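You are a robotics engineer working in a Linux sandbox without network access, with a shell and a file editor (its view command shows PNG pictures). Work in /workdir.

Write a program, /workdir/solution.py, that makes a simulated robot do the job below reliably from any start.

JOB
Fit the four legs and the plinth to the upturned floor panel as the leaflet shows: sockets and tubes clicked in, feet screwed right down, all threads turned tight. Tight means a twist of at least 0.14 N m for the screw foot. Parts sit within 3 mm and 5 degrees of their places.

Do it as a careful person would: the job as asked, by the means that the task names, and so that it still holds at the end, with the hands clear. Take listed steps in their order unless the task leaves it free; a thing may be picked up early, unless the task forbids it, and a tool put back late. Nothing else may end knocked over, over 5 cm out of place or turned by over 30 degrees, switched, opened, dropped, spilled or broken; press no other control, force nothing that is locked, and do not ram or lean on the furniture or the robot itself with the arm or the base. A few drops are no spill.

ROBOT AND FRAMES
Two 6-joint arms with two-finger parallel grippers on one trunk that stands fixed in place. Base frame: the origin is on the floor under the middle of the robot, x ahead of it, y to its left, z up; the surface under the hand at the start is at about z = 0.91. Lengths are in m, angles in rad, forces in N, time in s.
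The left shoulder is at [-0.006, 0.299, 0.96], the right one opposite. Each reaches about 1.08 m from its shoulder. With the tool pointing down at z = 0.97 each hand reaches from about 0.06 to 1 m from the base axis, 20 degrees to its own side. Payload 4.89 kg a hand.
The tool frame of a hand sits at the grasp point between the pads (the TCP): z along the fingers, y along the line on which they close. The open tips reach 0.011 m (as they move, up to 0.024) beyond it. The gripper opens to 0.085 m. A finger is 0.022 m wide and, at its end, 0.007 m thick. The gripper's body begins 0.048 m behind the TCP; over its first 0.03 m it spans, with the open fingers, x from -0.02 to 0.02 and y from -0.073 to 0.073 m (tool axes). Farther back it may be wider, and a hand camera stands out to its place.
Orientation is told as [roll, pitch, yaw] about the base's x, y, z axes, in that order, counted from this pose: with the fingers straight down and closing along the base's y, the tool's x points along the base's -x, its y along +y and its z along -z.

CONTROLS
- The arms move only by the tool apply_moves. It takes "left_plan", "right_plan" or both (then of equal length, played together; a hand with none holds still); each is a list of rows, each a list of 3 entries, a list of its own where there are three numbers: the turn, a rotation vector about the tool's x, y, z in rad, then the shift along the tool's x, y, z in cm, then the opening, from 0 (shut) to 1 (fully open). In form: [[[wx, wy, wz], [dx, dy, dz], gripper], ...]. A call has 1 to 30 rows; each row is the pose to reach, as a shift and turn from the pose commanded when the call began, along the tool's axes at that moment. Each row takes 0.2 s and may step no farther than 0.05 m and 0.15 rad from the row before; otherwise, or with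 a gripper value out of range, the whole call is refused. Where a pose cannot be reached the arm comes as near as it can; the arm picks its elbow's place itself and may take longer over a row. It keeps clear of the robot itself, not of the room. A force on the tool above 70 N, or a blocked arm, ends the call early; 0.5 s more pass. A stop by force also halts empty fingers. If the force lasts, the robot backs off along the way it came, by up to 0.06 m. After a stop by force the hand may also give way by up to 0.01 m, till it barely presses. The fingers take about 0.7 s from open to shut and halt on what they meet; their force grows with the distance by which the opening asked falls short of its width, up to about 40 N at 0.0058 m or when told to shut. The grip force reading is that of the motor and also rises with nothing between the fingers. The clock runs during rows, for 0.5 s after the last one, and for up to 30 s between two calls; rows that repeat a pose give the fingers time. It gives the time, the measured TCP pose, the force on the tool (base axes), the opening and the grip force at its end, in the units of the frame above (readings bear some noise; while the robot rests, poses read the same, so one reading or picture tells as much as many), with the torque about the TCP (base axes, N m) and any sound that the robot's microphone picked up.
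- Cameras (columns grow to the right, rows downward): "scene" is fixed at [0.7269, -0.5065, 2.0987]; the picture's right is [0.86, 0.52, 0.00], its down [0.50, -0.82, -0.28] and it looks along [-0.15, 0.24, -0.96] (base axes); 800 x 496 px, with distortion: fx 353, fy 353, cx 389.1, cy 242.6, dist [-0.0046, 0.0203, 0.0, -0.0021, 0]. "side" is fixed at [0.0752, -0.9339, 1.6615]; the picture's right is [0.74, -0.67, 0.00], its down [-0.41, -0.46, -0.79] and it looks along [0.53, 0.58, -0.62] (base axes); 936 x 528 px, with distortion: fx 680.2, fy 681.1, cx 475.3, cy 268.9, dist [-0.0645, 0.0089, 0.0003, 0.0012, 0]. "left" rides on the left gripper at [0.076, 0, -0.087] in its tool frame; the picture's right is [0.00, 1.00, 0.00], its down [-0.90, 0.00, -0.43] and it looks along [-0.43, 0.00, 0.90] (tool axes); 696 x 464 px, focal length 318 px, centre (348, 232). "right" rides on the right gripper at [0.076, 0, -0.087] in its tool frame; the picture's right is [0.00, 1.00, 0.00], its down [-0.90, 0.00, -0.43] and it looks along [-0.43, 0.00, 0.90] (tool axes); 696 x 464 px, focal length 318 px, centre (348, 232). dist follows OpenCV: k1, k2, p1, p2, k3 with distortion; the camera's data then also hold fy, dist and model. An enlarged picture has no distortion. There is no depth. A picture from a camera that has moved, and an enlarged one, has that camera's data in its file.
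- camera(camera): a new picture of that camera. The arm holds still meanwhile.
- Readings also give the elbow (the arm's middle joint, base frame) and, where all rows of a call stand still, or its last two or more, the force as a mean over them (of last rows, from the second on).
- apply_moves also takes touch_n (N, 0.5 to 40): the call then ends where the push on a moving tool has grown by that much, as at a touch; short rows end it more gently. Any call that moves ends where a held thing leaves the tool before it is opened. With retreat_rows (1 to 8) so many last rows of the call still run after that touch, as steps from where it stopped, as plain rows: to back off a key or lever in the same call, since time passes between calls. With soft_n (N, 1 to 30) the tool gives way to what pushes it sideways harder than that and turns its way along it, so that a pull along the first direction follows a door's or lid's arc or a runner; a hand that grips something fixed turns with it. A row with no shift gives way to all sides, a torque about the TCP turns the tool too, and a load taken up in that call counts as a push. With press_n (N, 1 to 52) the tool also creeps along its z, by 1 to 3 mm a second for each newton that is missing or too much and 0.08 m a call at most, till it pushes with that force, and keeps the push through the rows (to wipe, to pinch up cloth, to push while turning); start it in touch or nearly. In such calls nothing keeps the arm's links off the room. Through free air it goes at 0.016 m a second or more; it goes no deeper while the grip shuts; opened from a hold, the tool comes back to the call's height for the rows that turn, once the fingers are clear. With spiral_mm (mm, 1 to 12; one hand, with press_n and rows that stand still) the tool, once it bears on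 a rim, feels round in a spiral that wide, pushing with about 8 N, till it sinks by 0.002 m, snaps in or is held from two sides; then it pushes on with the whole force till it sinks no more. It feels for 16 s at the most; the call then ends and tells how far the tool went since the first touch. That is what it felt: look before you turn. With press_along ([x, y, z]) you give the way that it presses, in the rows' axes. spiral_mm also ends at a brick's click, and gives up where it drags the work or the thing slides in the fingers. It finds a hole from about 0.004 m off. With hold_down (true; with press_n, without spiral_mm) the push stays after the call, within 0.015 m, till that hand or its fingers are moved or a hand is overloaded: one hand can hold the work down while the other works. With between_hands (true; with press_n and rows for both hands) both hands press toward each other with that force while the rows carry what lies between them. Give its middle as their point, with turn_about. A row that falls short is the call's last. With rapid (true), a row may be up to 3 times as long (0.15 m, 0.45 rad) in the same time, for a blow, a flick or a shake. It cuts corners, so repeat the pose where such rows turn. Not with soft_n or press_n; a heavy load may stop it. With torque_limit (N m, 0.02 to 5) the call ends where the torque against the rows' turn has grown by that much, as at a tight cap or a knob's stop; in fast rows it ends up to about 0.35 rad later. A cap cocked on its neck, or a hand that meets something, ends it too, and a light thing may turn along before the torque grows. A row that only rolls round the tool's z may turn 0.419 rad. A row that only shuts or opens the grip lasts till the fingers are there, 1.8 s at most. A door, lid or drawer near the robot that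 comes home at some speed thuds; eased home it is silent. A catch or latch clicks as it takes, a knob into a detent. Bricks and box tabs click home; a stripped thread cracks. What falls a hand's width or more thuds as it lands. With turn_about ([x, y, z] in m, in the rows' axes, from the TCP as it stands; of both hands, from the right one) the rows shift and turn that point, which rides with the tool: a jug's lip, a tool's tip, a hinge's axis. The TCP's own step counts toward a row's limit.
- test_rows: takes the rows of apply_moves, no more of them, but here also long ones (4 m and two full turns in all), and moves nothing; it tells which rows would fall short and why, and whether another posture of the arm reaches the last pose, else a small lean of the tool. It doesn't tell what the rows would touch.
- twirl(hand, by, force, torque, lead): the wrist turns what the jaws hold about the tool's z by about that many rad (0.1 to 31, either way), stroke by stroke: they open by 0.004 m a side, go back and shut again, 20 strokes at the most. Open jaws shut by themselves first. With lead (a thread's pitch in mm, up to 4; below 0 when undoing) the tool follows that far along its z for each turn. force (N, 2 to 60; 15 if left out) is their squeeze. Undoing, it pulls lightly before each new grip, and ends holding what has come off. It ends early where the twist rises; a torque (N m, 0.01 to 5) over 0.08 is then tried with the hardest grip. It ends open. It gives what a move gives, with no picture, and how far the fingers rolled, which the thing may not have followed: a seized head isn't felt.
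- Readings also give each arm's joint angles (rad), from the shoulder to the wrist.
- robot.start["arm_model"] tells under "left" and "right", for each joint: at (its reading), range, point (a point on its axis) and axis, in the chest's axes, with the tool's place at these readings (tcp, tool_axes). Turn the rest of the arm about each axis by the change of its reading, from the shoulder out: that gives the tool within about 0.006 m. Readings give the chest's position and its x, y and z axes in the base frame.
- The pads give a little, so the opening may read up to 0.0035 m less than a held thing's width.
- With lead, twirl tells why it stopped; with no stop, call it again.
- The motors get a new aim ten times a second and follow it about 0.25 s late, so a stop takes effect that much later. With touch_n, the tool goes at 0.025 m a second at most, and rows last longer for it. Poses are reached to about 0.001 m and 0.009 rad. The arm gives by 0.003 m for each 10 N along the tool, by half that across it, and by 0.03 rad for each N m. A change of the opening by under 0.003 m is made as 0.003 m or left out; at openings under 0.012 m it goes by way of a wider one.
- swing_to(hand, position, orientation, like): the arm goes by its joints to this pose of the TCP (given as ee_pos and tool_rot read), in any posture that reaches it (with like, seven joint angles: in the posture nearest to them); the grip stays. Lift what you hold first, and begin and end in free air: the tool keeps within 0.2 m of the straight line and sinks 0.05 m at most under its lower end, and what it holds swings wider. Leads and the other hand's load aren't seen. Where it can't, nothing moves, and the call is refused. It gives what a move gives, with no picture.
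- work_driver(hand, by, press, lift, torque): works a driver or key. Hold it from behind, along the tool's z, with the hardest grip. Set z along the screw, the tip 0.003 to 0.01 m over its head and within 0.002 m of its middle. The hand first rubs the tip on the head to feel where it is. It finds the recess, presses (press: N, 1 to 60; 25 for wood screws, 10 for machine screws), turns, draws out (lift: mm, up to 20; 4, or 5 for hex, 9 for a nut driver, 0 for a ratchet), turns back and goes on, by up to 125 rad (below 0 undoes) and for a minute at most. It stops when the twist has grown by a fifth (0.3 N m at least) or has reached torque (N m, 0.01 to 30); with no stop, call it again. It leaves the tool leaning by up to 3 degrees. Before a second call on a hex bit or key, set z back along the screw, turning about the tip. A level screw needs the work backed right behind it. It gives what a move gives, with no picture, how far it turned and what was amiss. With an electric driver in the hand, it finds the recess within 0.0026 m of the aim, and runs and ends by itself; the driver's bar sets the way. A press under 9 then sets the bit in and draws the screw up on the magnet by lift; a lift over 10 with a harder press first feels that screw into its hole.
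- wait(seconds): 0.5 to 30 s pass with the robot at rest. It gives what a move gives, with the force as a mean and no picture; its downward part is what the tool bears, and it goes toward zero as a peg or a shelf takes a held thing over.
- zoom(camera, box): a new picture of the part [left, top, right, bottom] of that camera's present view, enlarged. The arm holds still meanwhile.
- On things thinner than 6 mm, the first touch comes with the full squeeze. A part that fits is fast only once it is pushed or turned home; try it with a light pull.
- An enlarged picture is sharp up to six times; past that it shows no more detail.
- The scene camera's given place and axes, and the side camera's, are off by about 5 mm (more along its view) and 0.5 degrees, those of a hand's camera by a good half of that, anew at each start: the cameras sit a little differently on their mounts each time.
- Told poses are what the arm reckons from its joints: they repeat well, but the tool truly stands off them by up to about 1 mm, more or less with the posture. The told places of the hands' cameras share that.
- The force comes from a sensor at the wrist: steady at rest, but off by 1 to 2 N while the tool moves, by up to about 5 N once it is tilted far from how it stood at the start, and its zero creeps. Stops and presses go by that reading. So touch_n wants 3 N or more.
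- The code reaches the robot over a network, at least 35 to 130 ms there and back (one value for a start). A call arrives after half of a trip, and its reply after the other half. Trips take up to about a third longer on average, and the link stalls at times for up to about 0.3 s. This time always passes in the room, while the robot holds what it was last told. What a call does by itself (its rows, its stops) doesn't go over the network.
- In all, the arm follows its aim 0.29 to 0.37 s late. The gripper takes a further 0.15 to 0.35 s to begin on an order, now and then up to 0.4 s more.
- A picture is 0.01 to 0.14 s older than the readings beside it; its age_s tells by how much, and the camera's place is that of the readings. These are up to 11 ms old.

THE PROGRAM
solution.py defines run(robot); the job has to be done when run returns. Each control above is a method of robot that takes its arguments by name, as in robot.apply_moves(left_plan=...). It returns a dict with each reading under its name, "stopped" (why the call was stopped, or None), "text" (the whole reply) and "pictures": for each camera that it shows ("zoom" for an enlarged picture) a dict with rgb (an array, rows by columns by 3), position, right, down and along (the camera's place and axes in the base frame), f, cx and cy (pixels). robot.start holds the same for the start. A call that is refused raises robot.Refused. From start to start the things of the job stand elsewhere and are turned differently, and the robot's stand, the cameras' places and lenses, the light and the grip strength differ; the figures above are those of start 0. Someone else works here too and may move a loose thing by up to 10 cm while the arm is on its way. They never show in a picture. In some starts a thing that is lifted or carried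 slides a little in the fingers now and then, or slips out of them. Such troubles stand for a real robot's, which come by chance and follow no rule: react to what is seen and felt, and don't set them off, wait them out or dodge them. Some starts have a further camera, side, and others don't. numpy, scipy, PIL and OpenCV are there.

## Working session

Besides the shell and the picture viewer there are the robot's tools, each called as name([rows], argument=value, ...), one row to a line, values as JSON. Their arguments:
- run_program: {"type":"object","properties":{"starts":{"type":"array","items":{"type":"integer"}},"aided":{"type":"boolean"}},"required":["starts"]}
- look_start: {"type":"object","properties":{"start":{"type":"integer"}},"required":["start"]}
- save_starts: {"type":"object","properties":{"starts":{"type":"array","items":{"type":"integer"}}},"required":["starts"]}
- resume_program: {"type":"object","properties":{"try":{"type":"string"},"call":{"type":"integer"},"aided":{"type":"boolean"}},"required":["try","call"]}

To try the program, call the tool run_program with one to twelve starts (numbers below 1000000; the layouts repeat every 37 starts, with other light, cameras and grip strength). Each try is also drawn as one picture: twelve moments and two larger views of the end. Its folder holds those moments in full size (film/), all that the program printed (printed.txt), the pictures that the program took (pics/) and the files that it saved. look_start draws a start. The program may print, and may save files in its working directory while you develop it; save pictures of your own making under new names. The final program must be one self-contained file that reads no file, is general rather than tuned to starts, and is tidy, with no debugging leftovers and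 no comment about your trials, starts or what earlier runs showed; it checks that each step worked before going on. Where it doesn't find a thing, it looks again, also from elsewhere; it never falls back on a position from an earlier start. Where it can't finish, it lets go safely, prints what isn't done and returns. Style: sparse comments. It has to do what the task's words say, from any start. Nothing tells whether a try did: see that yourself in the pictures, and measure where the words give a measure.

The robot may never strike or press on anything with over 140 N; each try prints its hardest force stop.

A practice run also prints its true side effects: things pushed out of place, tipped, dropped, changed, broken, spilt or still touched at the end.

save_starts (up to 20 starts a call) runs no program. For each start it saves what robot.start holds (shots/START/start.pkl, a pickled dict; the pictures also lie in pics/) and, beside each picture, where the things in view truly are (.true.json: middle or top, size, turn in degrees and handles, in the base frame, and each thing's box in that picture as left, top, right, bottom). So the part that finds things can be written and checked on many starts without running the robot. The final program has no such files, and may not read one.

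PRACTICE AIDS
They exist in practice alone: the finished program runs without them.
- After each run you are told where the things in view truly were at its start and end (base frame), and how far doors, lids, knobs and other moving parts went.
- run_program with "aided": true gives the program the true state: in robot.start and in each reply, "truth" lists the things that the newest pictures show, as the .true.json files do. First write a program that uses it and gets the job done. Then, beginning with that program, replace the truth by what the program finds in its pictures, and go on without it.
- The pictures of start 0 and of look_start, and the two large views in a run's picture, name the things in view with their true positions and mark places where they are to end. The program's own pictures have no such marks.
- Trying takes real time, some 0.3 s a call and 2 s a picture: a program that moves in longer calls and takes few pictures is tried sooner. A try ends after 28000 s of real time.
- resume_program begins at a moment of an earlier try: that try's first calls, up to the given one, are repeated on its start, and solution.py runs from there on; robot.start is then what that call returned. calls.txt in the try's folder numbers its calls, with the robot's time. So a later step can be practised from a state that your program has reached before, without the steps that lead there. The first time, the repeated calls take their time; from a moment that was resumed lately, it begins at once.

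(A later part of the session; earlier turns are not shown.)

```bash
cd /workdir && ls && wc -l src/*.py dev/*.py
```

```text
dev
dump.py
mont.py
pics
runs
shots
solution.py
src
start0
t_tmp.py
  168 src/a_geometry.py
  143 src/b_arms.py
  261 src/c_vision.py
  169 src/d_cell.py
   30 dev/cal0.py
   21 dev/collect.py
   17 dev/e1.py
   32 dev/e10.py
   47 dev/e11.py
   42 dev/e2.py
   25 dev/e3.py
   22 dev/e4.py
   34 dev/e5.py
   24 dev/e6.py
   21 dev/e7.py
   30 dev/e8.py
   26 dev/e9.py
   51 dev/kin.py
   25 dev/lib0.py
   71 dev/lib1.py
   33 dev/pinch.py
   24 dev/t_cal.py
 1316 total
```

```bash
cd /workdir && cat src/a_geometry.py src/b_arms.py
```

```text
"""Fits sockets, tubes, plinth and feet to the upturned floor panel, in the leaflet's order."""
import itertools
from functools import cached_property

import cv2
import numpy as np
from scipy.spatial.transform import Rotation

EX, EY, EZ = np.eye(3)
rad = np.radians
norm = np.linalg.norm


class Mishap(Exception):
    """A step that did not work and may be tried again."""


# ---------------------------------------------------------------- geometry

def unit(v):
    return v / np.maximum(norm(v, axis=-1, keepdims=True), 1e-12)


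def pose(p=(0, 0, 0), R=np.eye(3)):
    p = np.asarray(p, float)
    T = np.zeros(np.broadcast_shapes(p.shape[:-1], R.shape[:-2]) + (4, 4))
    T[..., :3, :3], T[..., :3, 3], T[..., 3, 3] = R, p, 1
    return T


def turn(axis, angle=1.0):
    v = np.asarray(angle, float)[..., None] * axis
    return pose(R=Rotation.from_rotvec(v.reshape(-1, 3)).as_matrix().reshape(v.shape + (3,)))


def along(axis, distance):
    return pose(np.asarray(distance, float)[..., None] * axis)


def inv(T):
    return np.linalg.inv(T)


def place(T, points):
    return points @ np.swapaxes(T[..., :3, :3], -1, -2) + T[..., None, :3, 3]


def rotvec(T):
    return Rotation.from_matrix(T[..., :3, :3]).as_rotvec()


def axes(z, x):
    y = unit(np.cross(z, x))
    return np.stack(np.broadcast_arrays(np.cross(y, unit(z)), y, unit(z)), -1)


def heading(angle):
    return np.stack([np.cos(angle), np.sin(angle), np.zeros_like(angle)], -1)


def leaning(tilt, azimuth):
    return np.sin(tilt)[..., None] * heading(azimuth) + np.cos(tilt)[..., None] * EZ


def level(T):
    return pose(T[:3, 3]) @ turn(EZ, np.arctan2(T[1, 0], T[0, 0]))


def grid(*ranges):
    return np.stack(np.meshgrid(*ranges, indexing='ij'), -1).reshape(-1, len(ranges)).astype(float)


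def span(half, step):
    n = round(half / step)
    return np.arange(-n, n + 1) * step


class Solid:
    """A box (three half sizes) or an upright cylinder (radius, half height)."""

    def __init__(self, centre, half):
        self.centre, self.half = np.array(centre, float), np.array(half, float)
        if len(half) == 3:
            self.corners = self.centre + grid([-1, 1], [-1, 1], [-1, 1]) * self.half
        else:
            rim = heading(np.arange(32) * np.pi / 16) * half[0] * 1.003
            self.corners = self.centre + np.r_[rim - half[1] * EZ, rim + half[1] * EZ]

    def distance(self, points):
        q = np.abs(points - self.centre)
        if len(self.half) == 2:
            q = np.stack([np.hypot(q[..., 0], q[..., 1]), q[..., 2]], -1)
        q = q - self.half
        return norm(np.maximum(q, 0), axis=-1) + np.minimum(q.max(-1), 0)


class Shape:
    """Solids to keep clear of, convex pieces to be seen, and the tone that they are told by."""

    def __init__(self, name, solids, tone='dark', pieces=None):
        self.name, self.solids, self.tone = name, solids, tone
        self.pieces = pieces or [s.corners for s in solids]
        self.corners = np.concatenate(self.pieces)
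        self.middle = (self.corners.min(0) + self.corners.max(0)) / 2
        self.height = self.corners[:, 2].max()

    def distance(self, points):
        return np.min([s.distance(points) for s in self.solids], 0)

    @cached_property
    def balls(self):
        balls = []
        for s in self.solids:
            r = min(s.half.min(), 0.008)
            sizes = s.half[[0, 0, 1]] if len(s.half) == 2 else s.half
            points = s.centre + grid(*[np.linspace(r - h, h - r, 1 + int(min(h, 0.1) / 0.008)) for h in sizes])
            points = np.unique(points[s.distance(points) < -0.6 * r].round(5), axis=0)
            balls.append(np.c_[points, np.full(len(points), r)])
        return np.concatenate(balls)


class Body:
    def __init__(self, shape, T):
        self.shape, self.T = shape, T

    @property
    def middle(self):
        return place(self.T, self.shape.middle[None])[0]

    def distance(self, points):
        return self.shape.distance(place(inv(self.T), points))


def turned(name, *sections):
    return Shape(name, [Solid((0, 0, (a + b) / 2), (r, (b - a) / 2)) for r, a, b in sections])


def clip_pieces(side):
    arc = heading(rad(np.linspace(-130, 130, 14)))
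    ring = [np.array([d * r + z * EZ for d in arc[i:i + 2] for r in (0.0172, 0.021) for z in (-0.008, 0.008)])
            for i in range(13)]
    mount = [Solid((0.036, 0, 0), (0.016, 0.006, 0.006)), Solid((0.0525, 0, 0), (0.0015, 0.020, 0.014))]
    return [piece + side * CLIP_Y * EY + CLIP_Z * EZ for piece in ring + [s.corners for s in mount]]


# Parts have their origin at the end that goes in first. The panel's origin is the middle of its
# top, x towards FRONT. The plinth's lies under the point between its clips, x towards its board.
TABLE_Z, TRAY_Z, PANEL_Z = 0.910, 0.919, 0.937
HOLES = np.array([(x, y, 0) for x in (0.0448, -0.1055) for y in (0.130, -0.130)])
CLIP_Y, CLIP_Z, BOARD_X, BOARD_TOP = 0.130, 0.0705, 0.062, 0.145
SOCKET = turned('socket', (0.0071, 0, 0.010), (0.029, 0.010, 0.0165), (0.02075, 0.0165, 0.043))
TUBE = turned('tube', (0.0155, 0, 0.114))
FOOT = turned('foot', (0.01165, 0, 0.020), (0.01575, 0.020, 0.037), (0.0245, 0.037, 0.051))
PARTS = (SOCKET, TUBE, FOOT)
SEAT = {SOCKET: -0.010, TUBE: 0.006, FOOT: 0.0995}
PANEL = Shape('panel', [Solid((0, 0, -0.009), (0.150, 0.182, 0.009))], 'grey')
BORES = Shape('holes', [Solid(h, (0.0075, 0)) for h in HOLES])
BOARD = Shape('board', [Solid((BOARD_X, 0, BOARD_TOP / 2), (0.008, 0.2, BOARD_TOP / 2))], 'grey')
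CLIP = {side: Shape('clip', [Solid((0, side * CLIP_Y, CLIP_Z), (0.0205, 0.008)),
                             Solid((0.036, side * CLIP_Y, CLIP_Z), (0.018, 0.006, 0.006))], pieces=clip_pieces(side))
        for side in (1, -1)}
PLINTH = (BOARD, CLIP[1], CLIP[-1])
TRAY = Shape('tray', [Solid((0, 0, -0.0045), (0.1675, 0.4, 0.0045))]
             + [Solid((x, y, 0.009), (0.025, 0.08, 0.009)) for x in (0.123, -0.098) for y in (0.305, -0.305)]
             + [Solid((0.012, y, 0.011), (0.011, 0.011)) for y in (0.26, 0.35, -0.26, -0.35)])
LEAFLET = Shape('leaflet', [Solid((0.01, 0, 0.145), (0.02, 0.22, 0.155))], 'grey')
SHELF = Body(Shape('shelf', [Solid((0, 0, 0), (0.2, 0.6, 0.05))]), pose((0, 0, 0.80)))


# ---------------------------------------------------------------- arms

SHOULDER = np.array([0.06, -0.42, 0.96])
UPPER_ARM, FOREARM, WRIST_SIDE, WRIST_OUT, WRIST_TO_TCP = 0.425, 0.392, 0.134, 0.1, 0.242
JOINT_LOW = np.array([-1.4, -1.0, 0.14, -1.0, 0.25, -3.02])
JOINT_HIGH = np.array([1.6, 1.9, 2.75, 4.6, 2.85, 3.02])
FULL_GAP = 0.085


def tip_reach(gap):
    return np.interp(gap, [0.02, 0.041, 0.049, 0.061, 0.072, 0.085], [0.0245, 0.023, 0.022, 0.019, 0.016, 0.011])


def finger_balls(gap, side):
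    tip, inner = tip_reach(gap), gap / 2
    pad = [(inner + 0.002, tip - d, 0.002) for d in (0.002, 0.010, 0.019, 0.028, 0.036)]
    back = [(inner + 0.005, tip - 0.002, 0.002)] + [(inner + 0.0115, tip - d, 0.002) for d in (0.008, 0.020, 0.032)]
    links = [(inner + 0.022, tip - 0.050, 0.010), (inner / 2 + 0.040, -0.072, 0.011)]
    return np.array([(x, side * y, z, r) for y, z, r in pad + back for x in (-0.009, 0, 0.009)]
                    + [(x, side * y, z, r) for y, z, r in links for x in (-0.009, 0.009)])


def hand_balls(gap):
    palm = [(x, y, -0.061, 0.013) for x in (-0.009, 0.009) for y in (-0.03, -0.01, 0.01, 0.03)]
    body = [(0, 0, -0.112, 0.041)] + [(0, 0, -z, 0.046) for z in (0.145, 0.18, 0.21, 0.245, 0.27)]
    camera = [(0.082, y, -0.096, 0.028) for y in (-0.008, 0.008)] + [(0.055, 0, -0.12, 0.022)]
    return np.r_[finger_balls(gap, 1), finger_balls(gap, -1), palm + body + camera]


class Arm:
    def __init__(self, name, reading):
        self.name, self.side = name, 1 if name == 'left' else -1
        self.mirror = np.array([1, -self.side, 1])
        self.shoulder = SHOULDER * self.mirror
        self.opening, self.load, self.lens = FULL_GAP, [], np.zeros(6)
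        self.read(reading)

    def read(self, reading):
        R = Rotation.from_euler('xyz', reading[self.name + '_tool_rot']).as_matrix() * [-1, 1, -1]
        self.T = pose(reading[self.name + '_ee_pos'], R)
        self.gap = reading[self.name + '_finger_gap']
        self.force = np.array(reading[self.name + '_wrist_force'])
        self.torque = np.array(reading[self.name + '_wrist_torque'])

    def solve(self, T):
        """The joint angles for tool poses, and whether these are within reach."""
        x, z, p = (T[..., :3, i] * self.mirror for i in (0, 2, 3))
        wrist = p - WRIST_TO_TCP * z - SHOULDER
        far = np.maximum(np.hypot(wrist[..., 0], wrist[..., 1]), WRIST_SIDE)
        pan = np.arctan2(wrist[..., 1], wrist[..., 0]) - np.arcsin(WRIST_SIDE / far)
        ahead = heading(pan)
        pitch = np.arctan2(-(z * ahead).sum(-1), -z[..., 2])
        out = np.cos(pitch)[..., None] * ahead - np.sin(pitch)[..., None] * EZ
        wrist = wrist - WRIST_OUT * out
        u, v = (wrist * ahead).sum(-1), wrist[..., 2]
        elbow = np.arccos(np.clip((u * u + v * v - UPPER_ARM ** 2 - FOREARM ** 2) / (2 * UPPER_ARM * FOREARM), -1, 1))
        lift = np.arctan2(u, v) - np.arctan2(FOREARM * np.sin(elbow), UPPER_ARM + FOREARM * np.cos(elbow))
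        swing = np.arccos(np.clip((z * np.cross(EZ, ahead)).sum(-1), -1, 1))
        roll = np.arctan2(-(np.cross(z, out) * x).sum(-1), -(out * x).sum(-1))
        q = np.stack([pan, lift, elbow, lift + elbow - pitch, swing, roll], -1)
        return q, ((q > JOINT_LOW) & (q < JOINT_HIGH)).all(-1)

    def forward(self, q):
        """The tool poses for joint angles, and balls that fill the arm's links."""
        pan, lift, elbow, bend, swing, roll = np.moveaxis(q, -1, 0)
        across, pitch = heading(pan + np.pi / 2), lift + elbow - bend
        joint = SHOULDER + UPPER_ARM * leaning(lift, pan)
        end = joint + FOREARM * leaning(lift + elbow, pan)
        out = leaning(pitch + np.pi / 2, pan)
        wrist = end + WRIST_SIDE * across + WRIST_OUT * out
        z = np.cos(swing)[..., None] * across - np.sin(swing)[..., None] * leaning(pitch, pan)
        x = -np.cos(roll)[..., None] * out - np.sin(roll)[..., None] * np.cross(z, out)
        links = [(SHOULDER + 0.138 * across, joint + 0.138 * across, 0.068, 6), (joint, joint, 0.075, 1),
                 (joint, end, 0.052, 9), (end - 0.015 * across, end + 0.09 * across, 0.05, 4),
                 (wrist - 0.125 * out, wrist - 0.04 * out, 0.05, 3)]
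        balls = [np.concatenate([(a + t * (b - a)) * self.mirror, np.full(pan.shape + (1,), r)], -1)
                 for a, b, r, n in links for t in np.linspace(0, 1, n)]
        return pose((wrist + WRIST_TO_TCP * z) * self.mirror, axes(z * self.mirror, x * self.mirror)), np.stack(balls, -2)

    def balls(self, T, gap, load=()):
        local = np.concatenate([hand_balls(gap)] + [np.c_[place(b.T, b.shape.balls[:, :3]), b.shape.balls[:, 3]] for b in load])
        hand = np.concatenate([place(T, local[:, :3]), np.broadcast_to(local[:, 3:], T.shape[:-2] + (len(local), 1))], -1)
        return hand, self.forward(self.solve(T)[0])[1]

    def bulk(self, T=None):
        return np.concatenate(self.balls(self.T if T is None else T, self.gap, self.load))

    def clearance(self, T, gap, bodies, bulk=None, load=()):
        """The least distance to the bodies, the table and the other arm's bulk; -1 out of reach."""
        shape, T = T.shape[:-2], T.reshape(-1, 4, 4)
        result = np.full(len(T), -1.0)
        within = np.flatnonzero(self.solve(T)[1])
        for part in np.array_split(within, 1 + len(within) // 400) if len(within) else ():
            hand, links = self.balls(T[part], gap, load)
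            balls = np.concatenate([hand, links], 1)
            points, radii = balls[..., :3], balls[..., 3]
            room = np.where(points[..., 0] > 0.3, points[..., 2] - TABLE_Z - radii, 1)
            for body in bodies:
                corners = place(body.T, body.shape.corners)
                margin = radii[..., None] + 0.03
                near = ((points > corners.min(0) - margin) & (points < corners.max(0) + margin)).all(-1)
                if near.any():
                    room[near] = np.minimum(room[near], body.distance(points[near]) - radii[near])
            least = np.minimum(room.min(1), ball_gap(hand[:, hand[0, :, 3] > 0.009], links[:, :15]))
            if bulk is not None:
                least = np.minimum(least, ball_gap(balls, bulk[None]) - 0.005)
            result[part] = np.minimum(least, 0.03)
        return result.reshape(shape)

    def trace(self, waypoints):
        """Rows for a way that is straight in the joints between the waypoints."""
        q = self.solve(np.array(waypoints))[0]
        fine = np.concatenate([np.linspace(a, b, 60) for a, b in zip(q, q[1:])])
        T = self.forward(fine)[0]
        steps = inv(T[:-1]) @ T[1:]
        rows = np.r_[0, np.cumsum(np.maximum(norm(steps[:, :3, 3], axis=1) / 0.046, norm(rotvec(steps), axis=1) / 0.135))]
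        marks = np.linspace(0, rows[-1], 2 * max(1, int(np.ceil(rows[-1]))) + 1)
        return self.forward(np.stack([np.interp(marks, rows, joint) for joint in fine.T], -1))[0]

    def raised(self, T, height):
        """The pose that much higher, drawn towards the shoulder as far as the reach asks."""
        inward = unit((self.shoulder - T[:3, 3]) * [1, 1, 0])
        options = along(inward, np.arange(0, 0.3, 0.015)) @ along(EZ, height) @ T
        return options[self.solve(options)[1].argmax()]

    @property
    def rest(self):
        return pose((0.36, 0.56 * self.side, 1.26), axes(-EZ, -EX))


def ball_gap(a, b):
    pa, pb = a[..., :3], b[..., :3]
    square = (pa * pa).sum(-1)[..., None] + (pb * pb).sum(-1)[..., None, :] - 2 * pa @ np.swapaxes(pb, -1, -2)
    return (np.sqrt(np.maximum(square, 0)) - a[..., 3:] - b[..., None, :, 3]).min((-1, -2))


def line(a, b, step=0.04, angle=0.13):
    change = inv(a) @ b
    count = max(norm(change[:3, 3]) / step, norm(rotvec(change)) / angle, 1)
    t = np.linspace(0, 1, int(np.ceil(count)) + 1)[1:]
    return a @ along(change[:3, 3], t) @ turn(rotvec(change), t)
```

```bash
cd /workdir && cat src/c_vision.py
```

```text
# ---------------------------------------------------------------- pictures

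CAMERA = pose((0.076, 0, -0.087), axes(np.array([-0.4309, 0, 0.9024]), EY))


def soft(x):
    return 0.5 + 0.5 * np.tanh(x)


def nudge(T, change):
    return T @ pose(change[:3]) @ turn(change[3:])


class Picture:
    def __init__(self, data, arm=None):
        self.rgb = data['rgb'].astype(np.float32)
        self.size = np.array(self.rgb.shape[1::-1])
        self.f = np.array([data['f'], data.get('fy', data['f'])])
        self.centre = np.array([data['cx'], data['cy']]) - 0.5
        self.dist = data.get('dist')
        self.told = pose(data['position'], axes(np.array(data['along']), np.array(data['right'])))
        self.arm = arm
        self.aim(arm.lens if arm else np.zeros(6))
        self.fingers = np.zeros(self.rgb.shape[:2], np.uint8)
        if arm:
            tool = self.told @ inv(CAMERA)
            for side in (1, -1):
                balls = finger_balls(arm.gap, side)
                boxes = balls[:, None, :3] + grid([-1, 1], [-1, 1], [-1, 1]) * (balls[:, None, 3:] + 0.0015)
                for group in (boxes[:27], boxes[[12, 14, 24, 26, 27, 28]], boxes[27:]):
                    self.paint(self.fingers, place(tool, group.reshape(-1, 3)))
            self.paint(self.fingers, place(tool, Solid((0, 0, -0.055), (0.021, 0.06, 0.009)).corners))

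    def aim(self, lens):
        self.T = nudge(self.told, lens)
        self.eye = self.T[:3, 3]

    def project(self, points):
        v = (points - self.eye) @ self.T[:3, :3]
        xy = v[..., :2] / np.maximum(v[..., 2:], 0.01)
        if self.dist is not None:
            k1, k2, p1, p2, k3 = self.dist
            r2 = np.minimum((xy * xy).sum(-1, keepdims=True), 2)
            xy = xy * (1 + r2 * (k1 + r2 * (k2 + r2 * k3)) + 2 * (xy @ [p2, p1])[..., None]) + r2 * [p2, p1]
        return xy * self.f + self.centre

    def scale(self, point):
        return self.f[0] / max((point - self.eye) @ self.T[:3, 2], 0.02)

    def paint(self, mask, corners):
        uv = np.clip(self.project(corners), -4000, 4000)
        cv2.fillConvexPoly(mask, cv2.convexHull((uv * 16).astype(np.int32)), 1, shift=4)

    def cover(self, bodies):
        mask = np.zeros_like(self.fingers)
        for body in bodies:
            for piece in body.shape.pieces:
                self.paint(mask, place(body.T, piece))
        return mask

    def pick(self, image, uv, outside=0):
        u, v = np.rint(uv[..., 0]).astype(int), np.rint(uv[..., 1]).astype(int)
        inside = (u >= 0) & (v >= 0) & (u < self.size[0]) & (v < self.size[1])
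        return np.where(inside, image[v * inside, u * inside], outside)

    def sample(self, image, uv):
        return cv2.remap(image, uv.astype(np.float32), None, cv2.INTER_LINEAR, borderMode=cv2.BORDER_REPLICATE)

    def shows(self, points):
        return self.pick(self.fingers, self.project(points), 1) == 0

    @cached_property
    def warmth(self):
        """Red over blue: high on wood, low on everything that belongs to the job."""
        smooth = np.log(cv2.GaussianBlur(self.rgb, (0, 0), 1.2) + 6)
        return smooth[..., 0] - smooth[..., 2]

    @cached_property
    def tones(self):
        """For each tone, an image that rises on leaving a thing, and the rise of a clear edge."""
        red, _, blue = np.moveaxis(cv2.GaussianBlur(self.rgb, (0, 0), 0.8), -1, 0)
        dark = red - 0.4 * blue
        return {'dark': (dark, 0.05 * cv2.GaussianBlur(red + 15, (0, 0), 3)),
                'grey': (self.warmth, np.full_like(dark, 0.05))}

    def outline(self, body, hidden):
        """Points on the body's visible outline, and its outward direction there in the picture."""
        points, normals = [], []
        for piece in body.shape.pieces:
            corners = place(body.T, piece)
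            uv = self.project(corners)
            hull = cv2.convexHull(uv.astype(np.float32), returnPoints=False)[:, 0]
            side = uv[np.roll(hull, -1)] - uv[hull]
            length = np.r_[0, np.cumsum(norm(side, axis=1))]
            marks = (np.arange(count := int(np.clip(length[-1] / 3, 4, 240))) + 0.5) * length[-1] / count
            i = np.minimum(np.searchsorted(length, marks) - 1, len(hull) - 1)
            t = ((marks - length[i]) / np.maximum(length[i + 1] - length[i], 1e-9))[:, None]
            points.append(corners[hull[i]] * (1 - t) + corners[np.roll(hull, -1)[i]] * t)
            normals.append(unit(side[i][:, ::-1] * [1, -1]))
        points, normals = np.concatenate(points), np.concatenate(normals)
        uv = self.project(points)
        free = self.pick(self.cover([body]), uv + 2.5 * normals) == 0
        for offset in (-3, 0, 4):
            free &= self.pick(hidden, uv + offset * normals, 1) == 0
        return points[free], normals[free]

    def edges(self, body, hidden, reach):
        """Outline points, their normals, how far out the edge lies (px) and how clear it is."""
        points, normals = self.outline(body, hidden)
        if len(points) < 5:
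            return None
        image, clear = self.tones[body.shape.tone]
        uv, offsets = self.project(points), span(reach + 1, 0.5)
        profile = self.sample(image, uv[:, None] + offsets[:, None] * normals[:, None])
        rise, offsets = profile[:, 2:] - profile[:, :-2], offsets[1:-1]
        peaks = (rise[:, 1:-1] >= rise[:, :-2]) & (rise[:, 1:-1] > rise[:, 2:])
        best = 1 + (peaks * rise[:, 1:-1].clip(0) * np.exp(-(offsets[1:-1] / reach) ** 2)).argmax(1)
        before, top, after = (rise[np.arange(len(best)), best + k] for k in (-1, 0, 1))
        found = offsets[best] + np.clip(0.25 * (after - before) / np.maximum(2 * top - before - after, 1e-6), -0.5, 0.5)
        return points, normals, found, np.clip(top / self.pick(clear, uv, 1), 0, 1) * peaks.any(1)


def robust_step(J, offsets, weights, drift, spread, scatter):
    """The change that explains the offsets best, with outliers discounted and a prior spread."""
    J, step = J * spread, np.zeros(len(spread))
    for width in (3 * scatter, 1.5 * scatter, scatter, scatter):
        w = weights / (1 + ((offsets - J @ step) / width) ** 2) / 2
        step = np.linalg.solve(J.T @ (J * w[:, None]) + np.eye(len(spread)), J.T @ (w * offsets) - drift / spread)
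    return step * spread


def edge_slopes(picture, points, normals, frame):
    """How far the outline moves outward in the picture for each shift and turn in the frame."""
    directions = frame[:3, :3].T[:, None]
    moves = np.concatenate([np.broadcast_to(directions, (3, len(points), 3)), np.cross(directions, points - frame[:3, 3])])
    return ((picture.project(points + 1e-5 * moves) - picture.project(points)) * normals).sum(-1).T / 1e-5


def fit(pictures, shapes, T, spread, others=(), reaches=(0.008, 0.005, 0.003, 0.002), frame=None):
    """Moves the shapes' pose onto their edges; gives it and the share of the outline that agrees.

    spread: how far the pose may shift along and turn about the frame's axes.
    """
    if frame is None:
        frame = pose(place(T, shapes[0].middle[None])[0])
    offset, drift, spread = inv(frame) @ T, np.zeros(6), np.maximum(spread, 1e-6)
    hidden = [p.fingers | p.cover(others) for p in pictures]
    agreement = 0
    for reach in reaches:
        T, rows = nudge(frame, drift) @ offset, []
        for picture, mask in zip(pictures, hidden):
            pixels = float(np.clip(reach * picture.scale(frame[:3, 3]), 2, 30))
            for shape in shapes:
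                darker = [Body(s, T) for s in shapes if s.tone == 'dark' and shape.tone != 'dark']
                found = picture.edges(Body(shape, T), mask | picture.cover(darker) if darker else mask, pixels)
                if found:
                    J = edge_slopes(picture, found[0], found[1], pose(drift[:3] @ frame[:3, :3].T) @ frame)
                    rows.append(np.c_[J, found[2], found[3], np.full(len(J), max(pixels / 4, 0.6))])
        if not rows:
            return T, 0
        rows = np.concatenate(rows)
        step = robust_step(rows[:, :6], rows[:, 6], rows[:, 7], drift, spread, rows[:, 8])
        drift = drift + step
        miss = rows[:, 6] - rows[:, :6] @ step
        agreement = (rows[:, 7] * np.exp(-0.5 * (miss / (2 * rows[:, 8])) ** 2)).sum() / (len(rows) + 10)
    return nudge(frame, drift) @ offset, agreement


def calibrate(pictures, panel):
    """Finds how each hand camera sits on its mount, together with the panel, from the holes."""
    arms = list(dict.fromkeys(p.arm for p in pictures))
    spread = np.r_[[0.01, 0.01, 1e-6, 1e-6, 1e-6, 0.03], np.tile([0.003] * 3 + [0.006] * 3, len(arms))]
    drift = np.zeros(len(spread))
    for shape, reach in [(PANEL, 12), (PANEL, 8), (PANEL, 5), (BORES, 5), (BORES, 3), (BORES, 2), (BORES, 2)]:
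        blocks = []
        for picture in pictures:
            found = picture.edges(Body(shape, nudge(panel, drift[:6])), picture.fingers, reach)
            if found:
                J, column = np.zeros((len(found[0]), len(spread))), 6 + 6 * arms.index(picture.arm)
                J[:, :6] = edge_slopes(picture, found[0], found[1], panel)
                J[:, column:column + 6] = -edge_slopes(picture, found[0], found[1], picture.T)
                blocks.append(np.c_[J, found[2], found[3]])
        if not blocks:
            return panel, 0
        rows = np.concatenate(blocks)
        bias = np.median(rows[:, -2]) if shape is BORES else 0
        drift += robust_step(rows[:, :-2], rows[:, -2] - bias, rows[:, -1], drift, spread, reach / 4)
        for i, arm in enumerate(arms):
            arm.lens = drift[6 + 6 * i:12 + 6 * i].copy()
        for picture in pictures:
            picture.aim(picture.arm.lens)
    return nudge(panel, drift[:6]), np.mean(rows[:, -1] * (np.abs(rows[:, -2] - bias) < 1))


def plate_search(pictures, corner, sides, poses, band):
    """The pose at which a grey rectangle stands out best against wood, and how well it does."""
    t = np.linspace(0.06, 0.94, 10)[:, None]
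    a, b = np.array(sides)
    rim = corner + np.array([t * a, t * a + b, t * b, t * b + a])
    outward = np.array([-unit(b), unit(b), -unit(a), unit(a)])[:, None] * band
    scores = np.zeros(len(poses))
    for part in np.array_split(np.arange(len(poses)), 1 + len(poses) // 4000):
        inner, outer = (place(poses[part], (rim + k * outward).reshape(-1, 3)) for k in (-1, 1))
        for p in pictures:
            warmth = np.where(p.fingers, np.nan, p.warmth)
            contrast = p.pick(warmth, p.project(outer), np.nan) - p.pick(warmth, p.project(inner), np.nan)
            scores[part] += np.nan_to_num(np.clip(contrast / 0.3, -1, 1)).mean(1) / len(pictures)
    return poses[scores.argmax()], scores.max()


def layouts(T, dx, dy, yaw):
    g = grid(dx, dy, yaw)
    return pose(T[:3, 3] + g * [1, 1, 0]) @ turn(EZ, g[:, 2]) @ pose(R=T[:3, :3])


def find_panel(pictures, near, reach, swing):
    corner, sides = np.array([-0.150, -0.182, 0]), (0.300 * EX, 0.364 * EY)
    T, _ = plate_search(pictures, corner, sides, layouts(near, span(reach, 0.015), span(reach, 0.015), span(swing, 0.1)), 0.016)
    T, score = plate_search(pictures, corner, sides, layouts(T, span(0.015, 0.003), span(0.015, 0.003), span(0.1, 0.02)), 0.007)
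    return T, score


def blue_bar(pictures, panel):
    """How much bluer than the panel the place of the bar beside FRONT is."""
    strip = grid(np.arange(0.110, 0.145, 0.001), np.r_[-0.14:-0.06:0.005, 0.06:0.14:0.005], [0])
    total = 0
    for p in pictures:
        uv = p.project(place(panel, strip))
        warmth = np.where(p.shows(place(panel, strip)), p.pick(p.warmth, uv), 0).reshape(35, -1)
        total += (np.median(warmth, 0) - warmth.min(0)).mean()
    return total


def find_tray(pictures, panel):
    """The tray lies about under the panel; its holders show as light blocks with dark holes."""
    holes = grid([0.123, -0.098], [0.26, 0.35, -0.26, -0.35], [0.017])
    rims = holes[:, None] + heading(np.arange(8) * np.pi / 4) * 0.019
    poses = layouts(pose(panel[:3, 3] * [1, 1, 0] + TRAY_Z * EZ), span(0.11, 0.003), span(0.11, 0.003), span(0.06, 0.015))
    scores = np.zeros(len(poses))
    ground = grid(span(0.36, 0.002), span(0.54, 0.002), [0])
    views = []
    for p in pictures:
        points = ground + panel[:3, 3]
        red = np.log(p.pick(cv2.GaussianBlur(p.rgb[..., 0], (0, 0), 1), p.project(points)) + 8)
        red = red.reshape(361, -1).astype(np.float32)
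        ring = np.min([np.roll(red, d, (0, 1)) for d in np.rint((rims[0] - holes[0])[:, :2] / 0.002).astype(int)], 0)
        views.append(np.where(p.shows(points).reshape(red.shape), np.clip(ring - red, 0, 0.5), 0))
    spots = cv2.GaussianBlur(np.sum(views, 0), (0, 0), 2)
    cells = np.rint((place(poses, holes)[..., :2] - panel[:2, 3] + [0.36, 0.54]) / 0.002).astype(int)
    scores = np.sqrt(spots[cells[..., 0], cells[..., 1]]).sum(1)
    return poses[(scores - 3 * norm(poses[:, :2, 3] - panel[:2, 3], axis=1)).argmax()]


def find_leaflet(pictures, panel):
    lean = turn(EY, 0.42)
    corner, sides = -0.21 * EY, (0.42 * EY, 0.29 * lean[:3, 2])
    near = pose(panel[:3, 3] * [1, 1, 0] + [0.35, -0.5, TABLE_Z]) @ turn(EZ, -0.2)
    T, _ = plate_search(pictures, corner, sides, layouts(near, span(0.22, 0.015), span(0.22, 0.015), span(0.6, 0.08)), 0.02)
    return T @ lean
```

```bash
cd /workdir && cat src/d_cell.py dev/collect.py
```

```text
# ---------------------------------------------------------------- moving and looking

class Cell:
    """The robot and what is known of its surroundings."""

    def __init__(self, robot):
        self.robot = robot
        self.arms = [Arm(name, robot.start) for name in ('left', 'right')]
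        self.fixed_cameras = [name for name in ('scene', 'side') if name in robot.start['pictures']]
        self.furniture = [SHELF]
        self.panel = self.plinth = None
        self.loose = []
        self.fitted = {shape: set() for shape in PARTS}
        self.plinth_fitted = False
        self.sounds = ''

    def other(self, arm):
        return self.arms[arm is self.arms[0]]

    def seat(self, shape, hole):
        return self.panel @ pose(HOLES[hole] + SEAT[shape] * EZ)

    def legs(self, skip=()):
        return [Body(shape, self.seat(shape, hole)) for shape in PARTS for hole in self.fitted[shape]
                if (shape, hole) not in skip]

    def plinth_bodies(self):
        T = self.panel @ along(EX, HOLES[0, 0]) if self.plinth_fitted else self.plinth
        return [] if T is None else [Body(shape, T) for shape in PLINTH]

    def bodies(self, skip=()):
        if self.panel is None:
            return self.furniture + [Body(Shape('unseen', [Solid((0, 0, 0), (0.5, 1, 0.08))]), pose((0.85, 0, 0.99)))]
        known = self.furniture + [Body(PANEL, self.panel)] + self.legs(skip) + self.loose + self.plinth_bodies()
        return [b for b in known if b not in skip and b.shape not in skip]

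    def play(self, plans, **options):
        """Runs tool poses for one or both arms; tells why they were stopped, if they were."""
        done, count = 0, len(next(iter(plans.values())))
        while done < count:
            changes = {arm: inv(arm.T) @ np.asarray(poses[done:done + 30]) for arm, poses in plans.items()}
            angles = np.max([norm(rotvec(c), axis=1) for c in changes.values()], 0)
            rows = max(1, np.argmax(np.r_[angles > 2.7, True]))
            arguments = {arm.name + '_plan': [[rotvec(T).tolist(), (100 * T[:3, 3]).tolist(), min(arm.opening / FULL_GAP, 1)]
                                              for T in c[:rows]] for arm, c in changes.items()}
            try:
                reply = self.robot.apply_moves(**arguments, **options)
            except self.robot.Refused as refusal:
                raise Mishap(f'a move was refused: {refusal}')
            self.note(reply)
            if reply['stopped']:
                return reply['stopped']
            done += rows
        return None

    def note(self, reply):
        for arm in self.arms:
            arm.read(reply)
        self.sounds += ' '.join(text for text in reply['text'].splitlines() if 'heard' in text)

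    def move(self, arm, T, step=0.04, **options):
        return self.play({arm: line(arm.T, T, step)}, **options)

    def grip(self, opening, *arms):
        for arm in arms:
            arm.opening = float(opening)
        self.play({arm: [arm.T] for arm in arms})

    def route(self, arm, goal, skip=()):
        bodies, bulk = self.bodies(skip), self.other(arm).bulk()
        gap = arm.gap if arm.load else max(arm.gap, arm.opening)

        def room(T):
            return arm.clearance(T, gap, bodies, bulk, arm.load)

        ends = np.array([arm.T, goal])
        margins = np.minimum(room(ends) - 0.002, 0.02)
        if margins[1] < -0.5:
            return None
        heights = (0, 0.05, 0.11, 0.18, 0.26)
        ways = [[arm.T] + [arm.raised(T, h) for T, h in zip(ends, pair) if h] + [goal]
                for pair in sorted(itertools.product(heights, heights), key=sum)]
        ways += [[arm.T, arm.raised(arm.T, h), pose((x, y * arm.side, 1.28), arm.rest[:3, :3]), arm.raised(goal, h), goal]
                 for h in (0.06, 0.15) for x, y in ((0.5, 0.3), (0.5, 0.05), (0.36, 0.56))]
        for wanted in (0.02, 0.008):
            for way in ways:
                T = arm.trace(way)
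                away = norm(T[:, None, :3, 3] - ends[:, :3, 3], axis=2)
                if (room(T[1:]) >= np.minimum((margins + 0.15 * away).min(1), wanted)[1:]).all():
                    return T[2::2]
        return None

    def travel(self, arm, goal, skip=()):
        for _ in range(3):
            rows = self.route(arm, goal, skip)
            if rows is None and self.clear_away(self.other(arm)):
                rows = self.route(arm, goal, skip)
            if rows is None:
                raise Mishap(f'no free way for the {arm.name} hand')
            stopped = self.play({arm: rows})
            if stopped:
                raise Mishap(f'the {arm.name} hand was stopped on its way: {stopped}')
            miss = inv(goal) @ arm.T
            if norm(miss[:3, 3]) < 0.008 and norm(rotvec(miss)) < 0.04:
                return
        raise Mishap(f'the {arm.name} hand did not get to its place')

    def clear_away(self, arm):
        if arm.load or norm(arm.T[:3, 3] - arm.rest[:3, 3]) < 0.02:
            return False
        rows = self.route(arm, arm.rest)
        return rows is not None and not self.play({arm: rows})

    def picture(self, arm):
        return Picture(self.robot.camera(camera=arm.name)['pictures'][arm.name], arm)

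    def overview(self):
        return [Picture(self.robot.camera(camera=name)['pictures'][name]) for name in self.fixed_cameras]

    def look(self, arm, target, offset, across=None, pitch=0.2):
        """A picture of the target from about that offset, its long side best along across."""
        inward = unit((arm.shoulder - target) * [1, 1, 0])
        g = grid(np.arange(0, 0.36, 0.03), [0, 0.04, 0.09, -0.04], np.arange(24) * np.pi / 12)
        eyes = target + offset + g[:, :1] * inward + g[:, 1:2] * EZ
        cameras = pose(eyes, axes(target - eyes, heading(g[:, 2]))) @ turn(EX, -pitch)
        tools = cameras @ inv(CAMERA)
        q, within = arm.solve(tools)
        cost = 12 * (g[:, 0] + np.abs(g[:, 1])) + 0.25 * np.abs(q - arm.solve(arm.T)[0]).max(1) + 2 * (1 + tools[:, 2, 2])
        if across is not None:
            cost += 2 * (1 - np.abs(cameras[:, :3, 0] @ across))
        order = [i for i in np.argsort(cost) if within[i]]
        other = self.other(arm)
        room = arm.clearance(tools[order], max(arm.gap, arm.opening), self.bodies(), other.bulk(None if other.load else other.rest), arm.load)
        if not (room > 0.02).any():
            return None
        self.travel(arm, tools[order[np.argmax(room > 0.02)]])
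        return self.picture(arm)

    def views(self, arm, target, offsets, **options):
        pictures = [self.look(arm, target, np.array(offset), **options) for offset in offsets]
        return [p for p in pictures if p]

    def locate_panel(self):
        """Finds the panel and calibrates the hand cameras on it."""
        for arm in self.arms:
            self.clear_away(arm)
        middle = pose((0.68, 0, PANEL_Z))
        overview = self.overview()
        for attempt in range(3):
            pictures = self.views(self.arms[attempt % 2], middle[:3, 3], [(-0.2, 0, 0.45)], across=EY) if attempt else overview[:1]
            panel, score = find_panel(pictures, middle, 0.3, np.pi / 2)
            if score < 0.4:
                continue
            pictures = []
            for arm in self.arms:
                self.clear_away(self.other(arm))
                for azimuth, back, height in ((0, 0.2, 0.24), (0, 0.06, 0.30), (1.4, 0.08, 0.26), (-1.4, 0.08, 0.26)):
                    ahead = heading(azimuth * arm.side)
                    pictures += self.views(arm, panel[:3, 3] - 0.03 * EX, [height * EZ - back * ahead], across=np.cross(EZ, ahead), pitch=0.1)
            panel, _ = find_panel(pictures, panel, 0.03, 0.1)
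            panel = max((panel, panel @ turn(EZ, np.pi)), key=lambda T: blue_bar(pictures, T))
            panel, agreement = calibrate(pictures, panel)
            if agreement > 0.5:
                self.panel = panel
                self.furniture.append(Body(LEAFLET, find_leaflet(overview, panel)))
                return pictures + overview
        raise Mishap('the panel was not found')

import pickle,time
def run(robot):
    log=[]; cam=robot.camera
    class Rb:
        start=robot.start; Refused=robot.Refused
        def __getattr__(s,k): return getattr(robot,k)
        def camera(s,camera):
            r=cam(camera=camera); a=[a for a in c.arms if a.name==camera]
            log.append(dict(cam=camera,data=r['pictures'][camera],truth=r.get('truth'),gap=a[0].gap if a else None,tag=tag[0])); return r
    tag=['panel']; c=Cell(Rb()); t0=time.process_time()
    try:
        c.locate_panel()
        print('panel',c.panel[:3,3].round(4),np.degrees(np.arctan2(c.panel[1,0],c.panel[0,0])).round(2),[(a.lens*1e3).round(1).tolist() for a in c.arms],'cpu',time.process_time()-t0)
        c.furniture.append(Body(Shape('unseen', [Solid((0, 0, 0), (0.5, 1, 0.08))]), pose((0.85, 0, 0.99))))
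        for arm in c.arms[::-1]:
            tag[0]='side_'+arm.name; c.clear_away(c.other(arm)); s=arm.side
            c.views(arm,c.panel[:3,3]+[0,0.35*s,0],[(-0.17,0,0.33),(0,0.15*s,0.33),(0.12,0,0.33),(0,-0.17*s,0.33)],across=EX)
            tag[0]='plinth'
            c.views(arm,c.panel[:3,3]+[0.27,0.04,0.05],[(-0.28,0.1*s,0.28),(-0.05,0.22*s,0.3)])
    finally:
        pickle.dump(dict(log=log,panel=c.panel,lens={a.name:a.lens for a in c.arms},leaflet=c.furniture[1].T if len(c.furniture)>1 else None),open('data.pkl','wb'))
```

```bash
cd /workdir && cat > build.sh <<'EOF'
#!/bin/bash
# usage: build.sh [dev hook files...]
cd /workdir && cat src/*.py "$@" > solution.py && python3 -m py_compile solution.py && wc -l solution.py
EOF
chmod +x build.sh && ./build.sh dev/collect.py && cat mont.py dump.py && ls runs
```

```text
762 solution.py
import cv2,numpy as np,sys
def mont(files,cols,out='pics/m.png',size=(696,464),gamma=1.0):
    ims=[]
    for f in files:
        i=cv2.imread(f) if isinstance(f,str) else f
        s=min(size[0]/i.shape[1],size[1]/i.shape[0])
        i=cv2.resize(i,None,fx=s,fy=s,interpolation=cv2.INTER_AREA if s<1 else cv2.INTER_CUBIC)
        if gamma!=1: i=(255*(i/255.)**gamma).astype(np.uint8)
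        c=np.zeros((size[1],size[0],3),np.uint8); c[:i.shape[0],:i.shape[1]]=i[:size[1],:size[0]]
        if isinstance(f,str): cv2.putText(c,f.split('/')[-1],(3,14),0,0.45,(0,255,255),1)
        ims.append(c)
    while len(ims)%cols: ims.append(np.zeros_like(ims[0]))
    cv2.imwrite(out,np.vstack([np.hstack(ims[i:i+cols]) for i in range(0,len(ims),cols)]))
if __name__=='__main__':
    a=sys.argv[1:]; cols=int(a[0]); w=int(a[1]); g=float(a[2]); mont(a[3:],cols,size=(w,w*2//3),gamma=g)
import json,glob,sys,pickle
import numpy as np
def truth(s):
    th={}
    for f in glob.glob(f'shots/{s}/pics/*.true.json'):
        for t in json.load(open(f))['things']:
            th[(t['name'],tuple(t['centre']))]=t
    return [th[k] for k in sorted(th)]
if __name__=='__main__':
  for s in range(37):
    th=truth(s)
    d=pickle.load(open(f'shots/{s}/start.pkl','rb'))
    g=lambda n:[(t['centre'],t['yaw'],t['tilt']) for t in th if t['name']==n]
    print(s,len(th),'side' in d['pictures'],'board',g('leg parts board'),'pan',g('unit floor panel'),'pl',g('plinth board'),'S',[t['tilt'] for t in th if t['name']=='leg socket'],'T',[t['tilt'] for t in th if t['name']=='leg tube'],'F',[t['tilt'] for t in th if t['name']=='screw foot'], set((t['name'],tuple(t['size'])) for t in th if tuple(t['size']) not in {(0.8, 0.335, 0.031),(0.058, 0.058, 0.043),(0.031, 0.031, 0.114),(0.4, 0.083, 0.145),(0.049, 0.049, 0.051),(0.364, 0.301, 0.018)}))
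003_start0
004_start0
005_start0
005_start1
005_start11
005_start17
005_start2
005_start25
005_start28
005_start29
005_start3
005_start30
005_start6
005_start8
006_start2
006_start6
006_start9
007_start9
008_start6
009_start6
010_start6
011_start11
011_start2
011_start9
012_start0
012_start11
012_start2
012_start9
013_start0
013_start11
013_start20
013_start9
014_start11
014_start17
014_start2
014_start28
```

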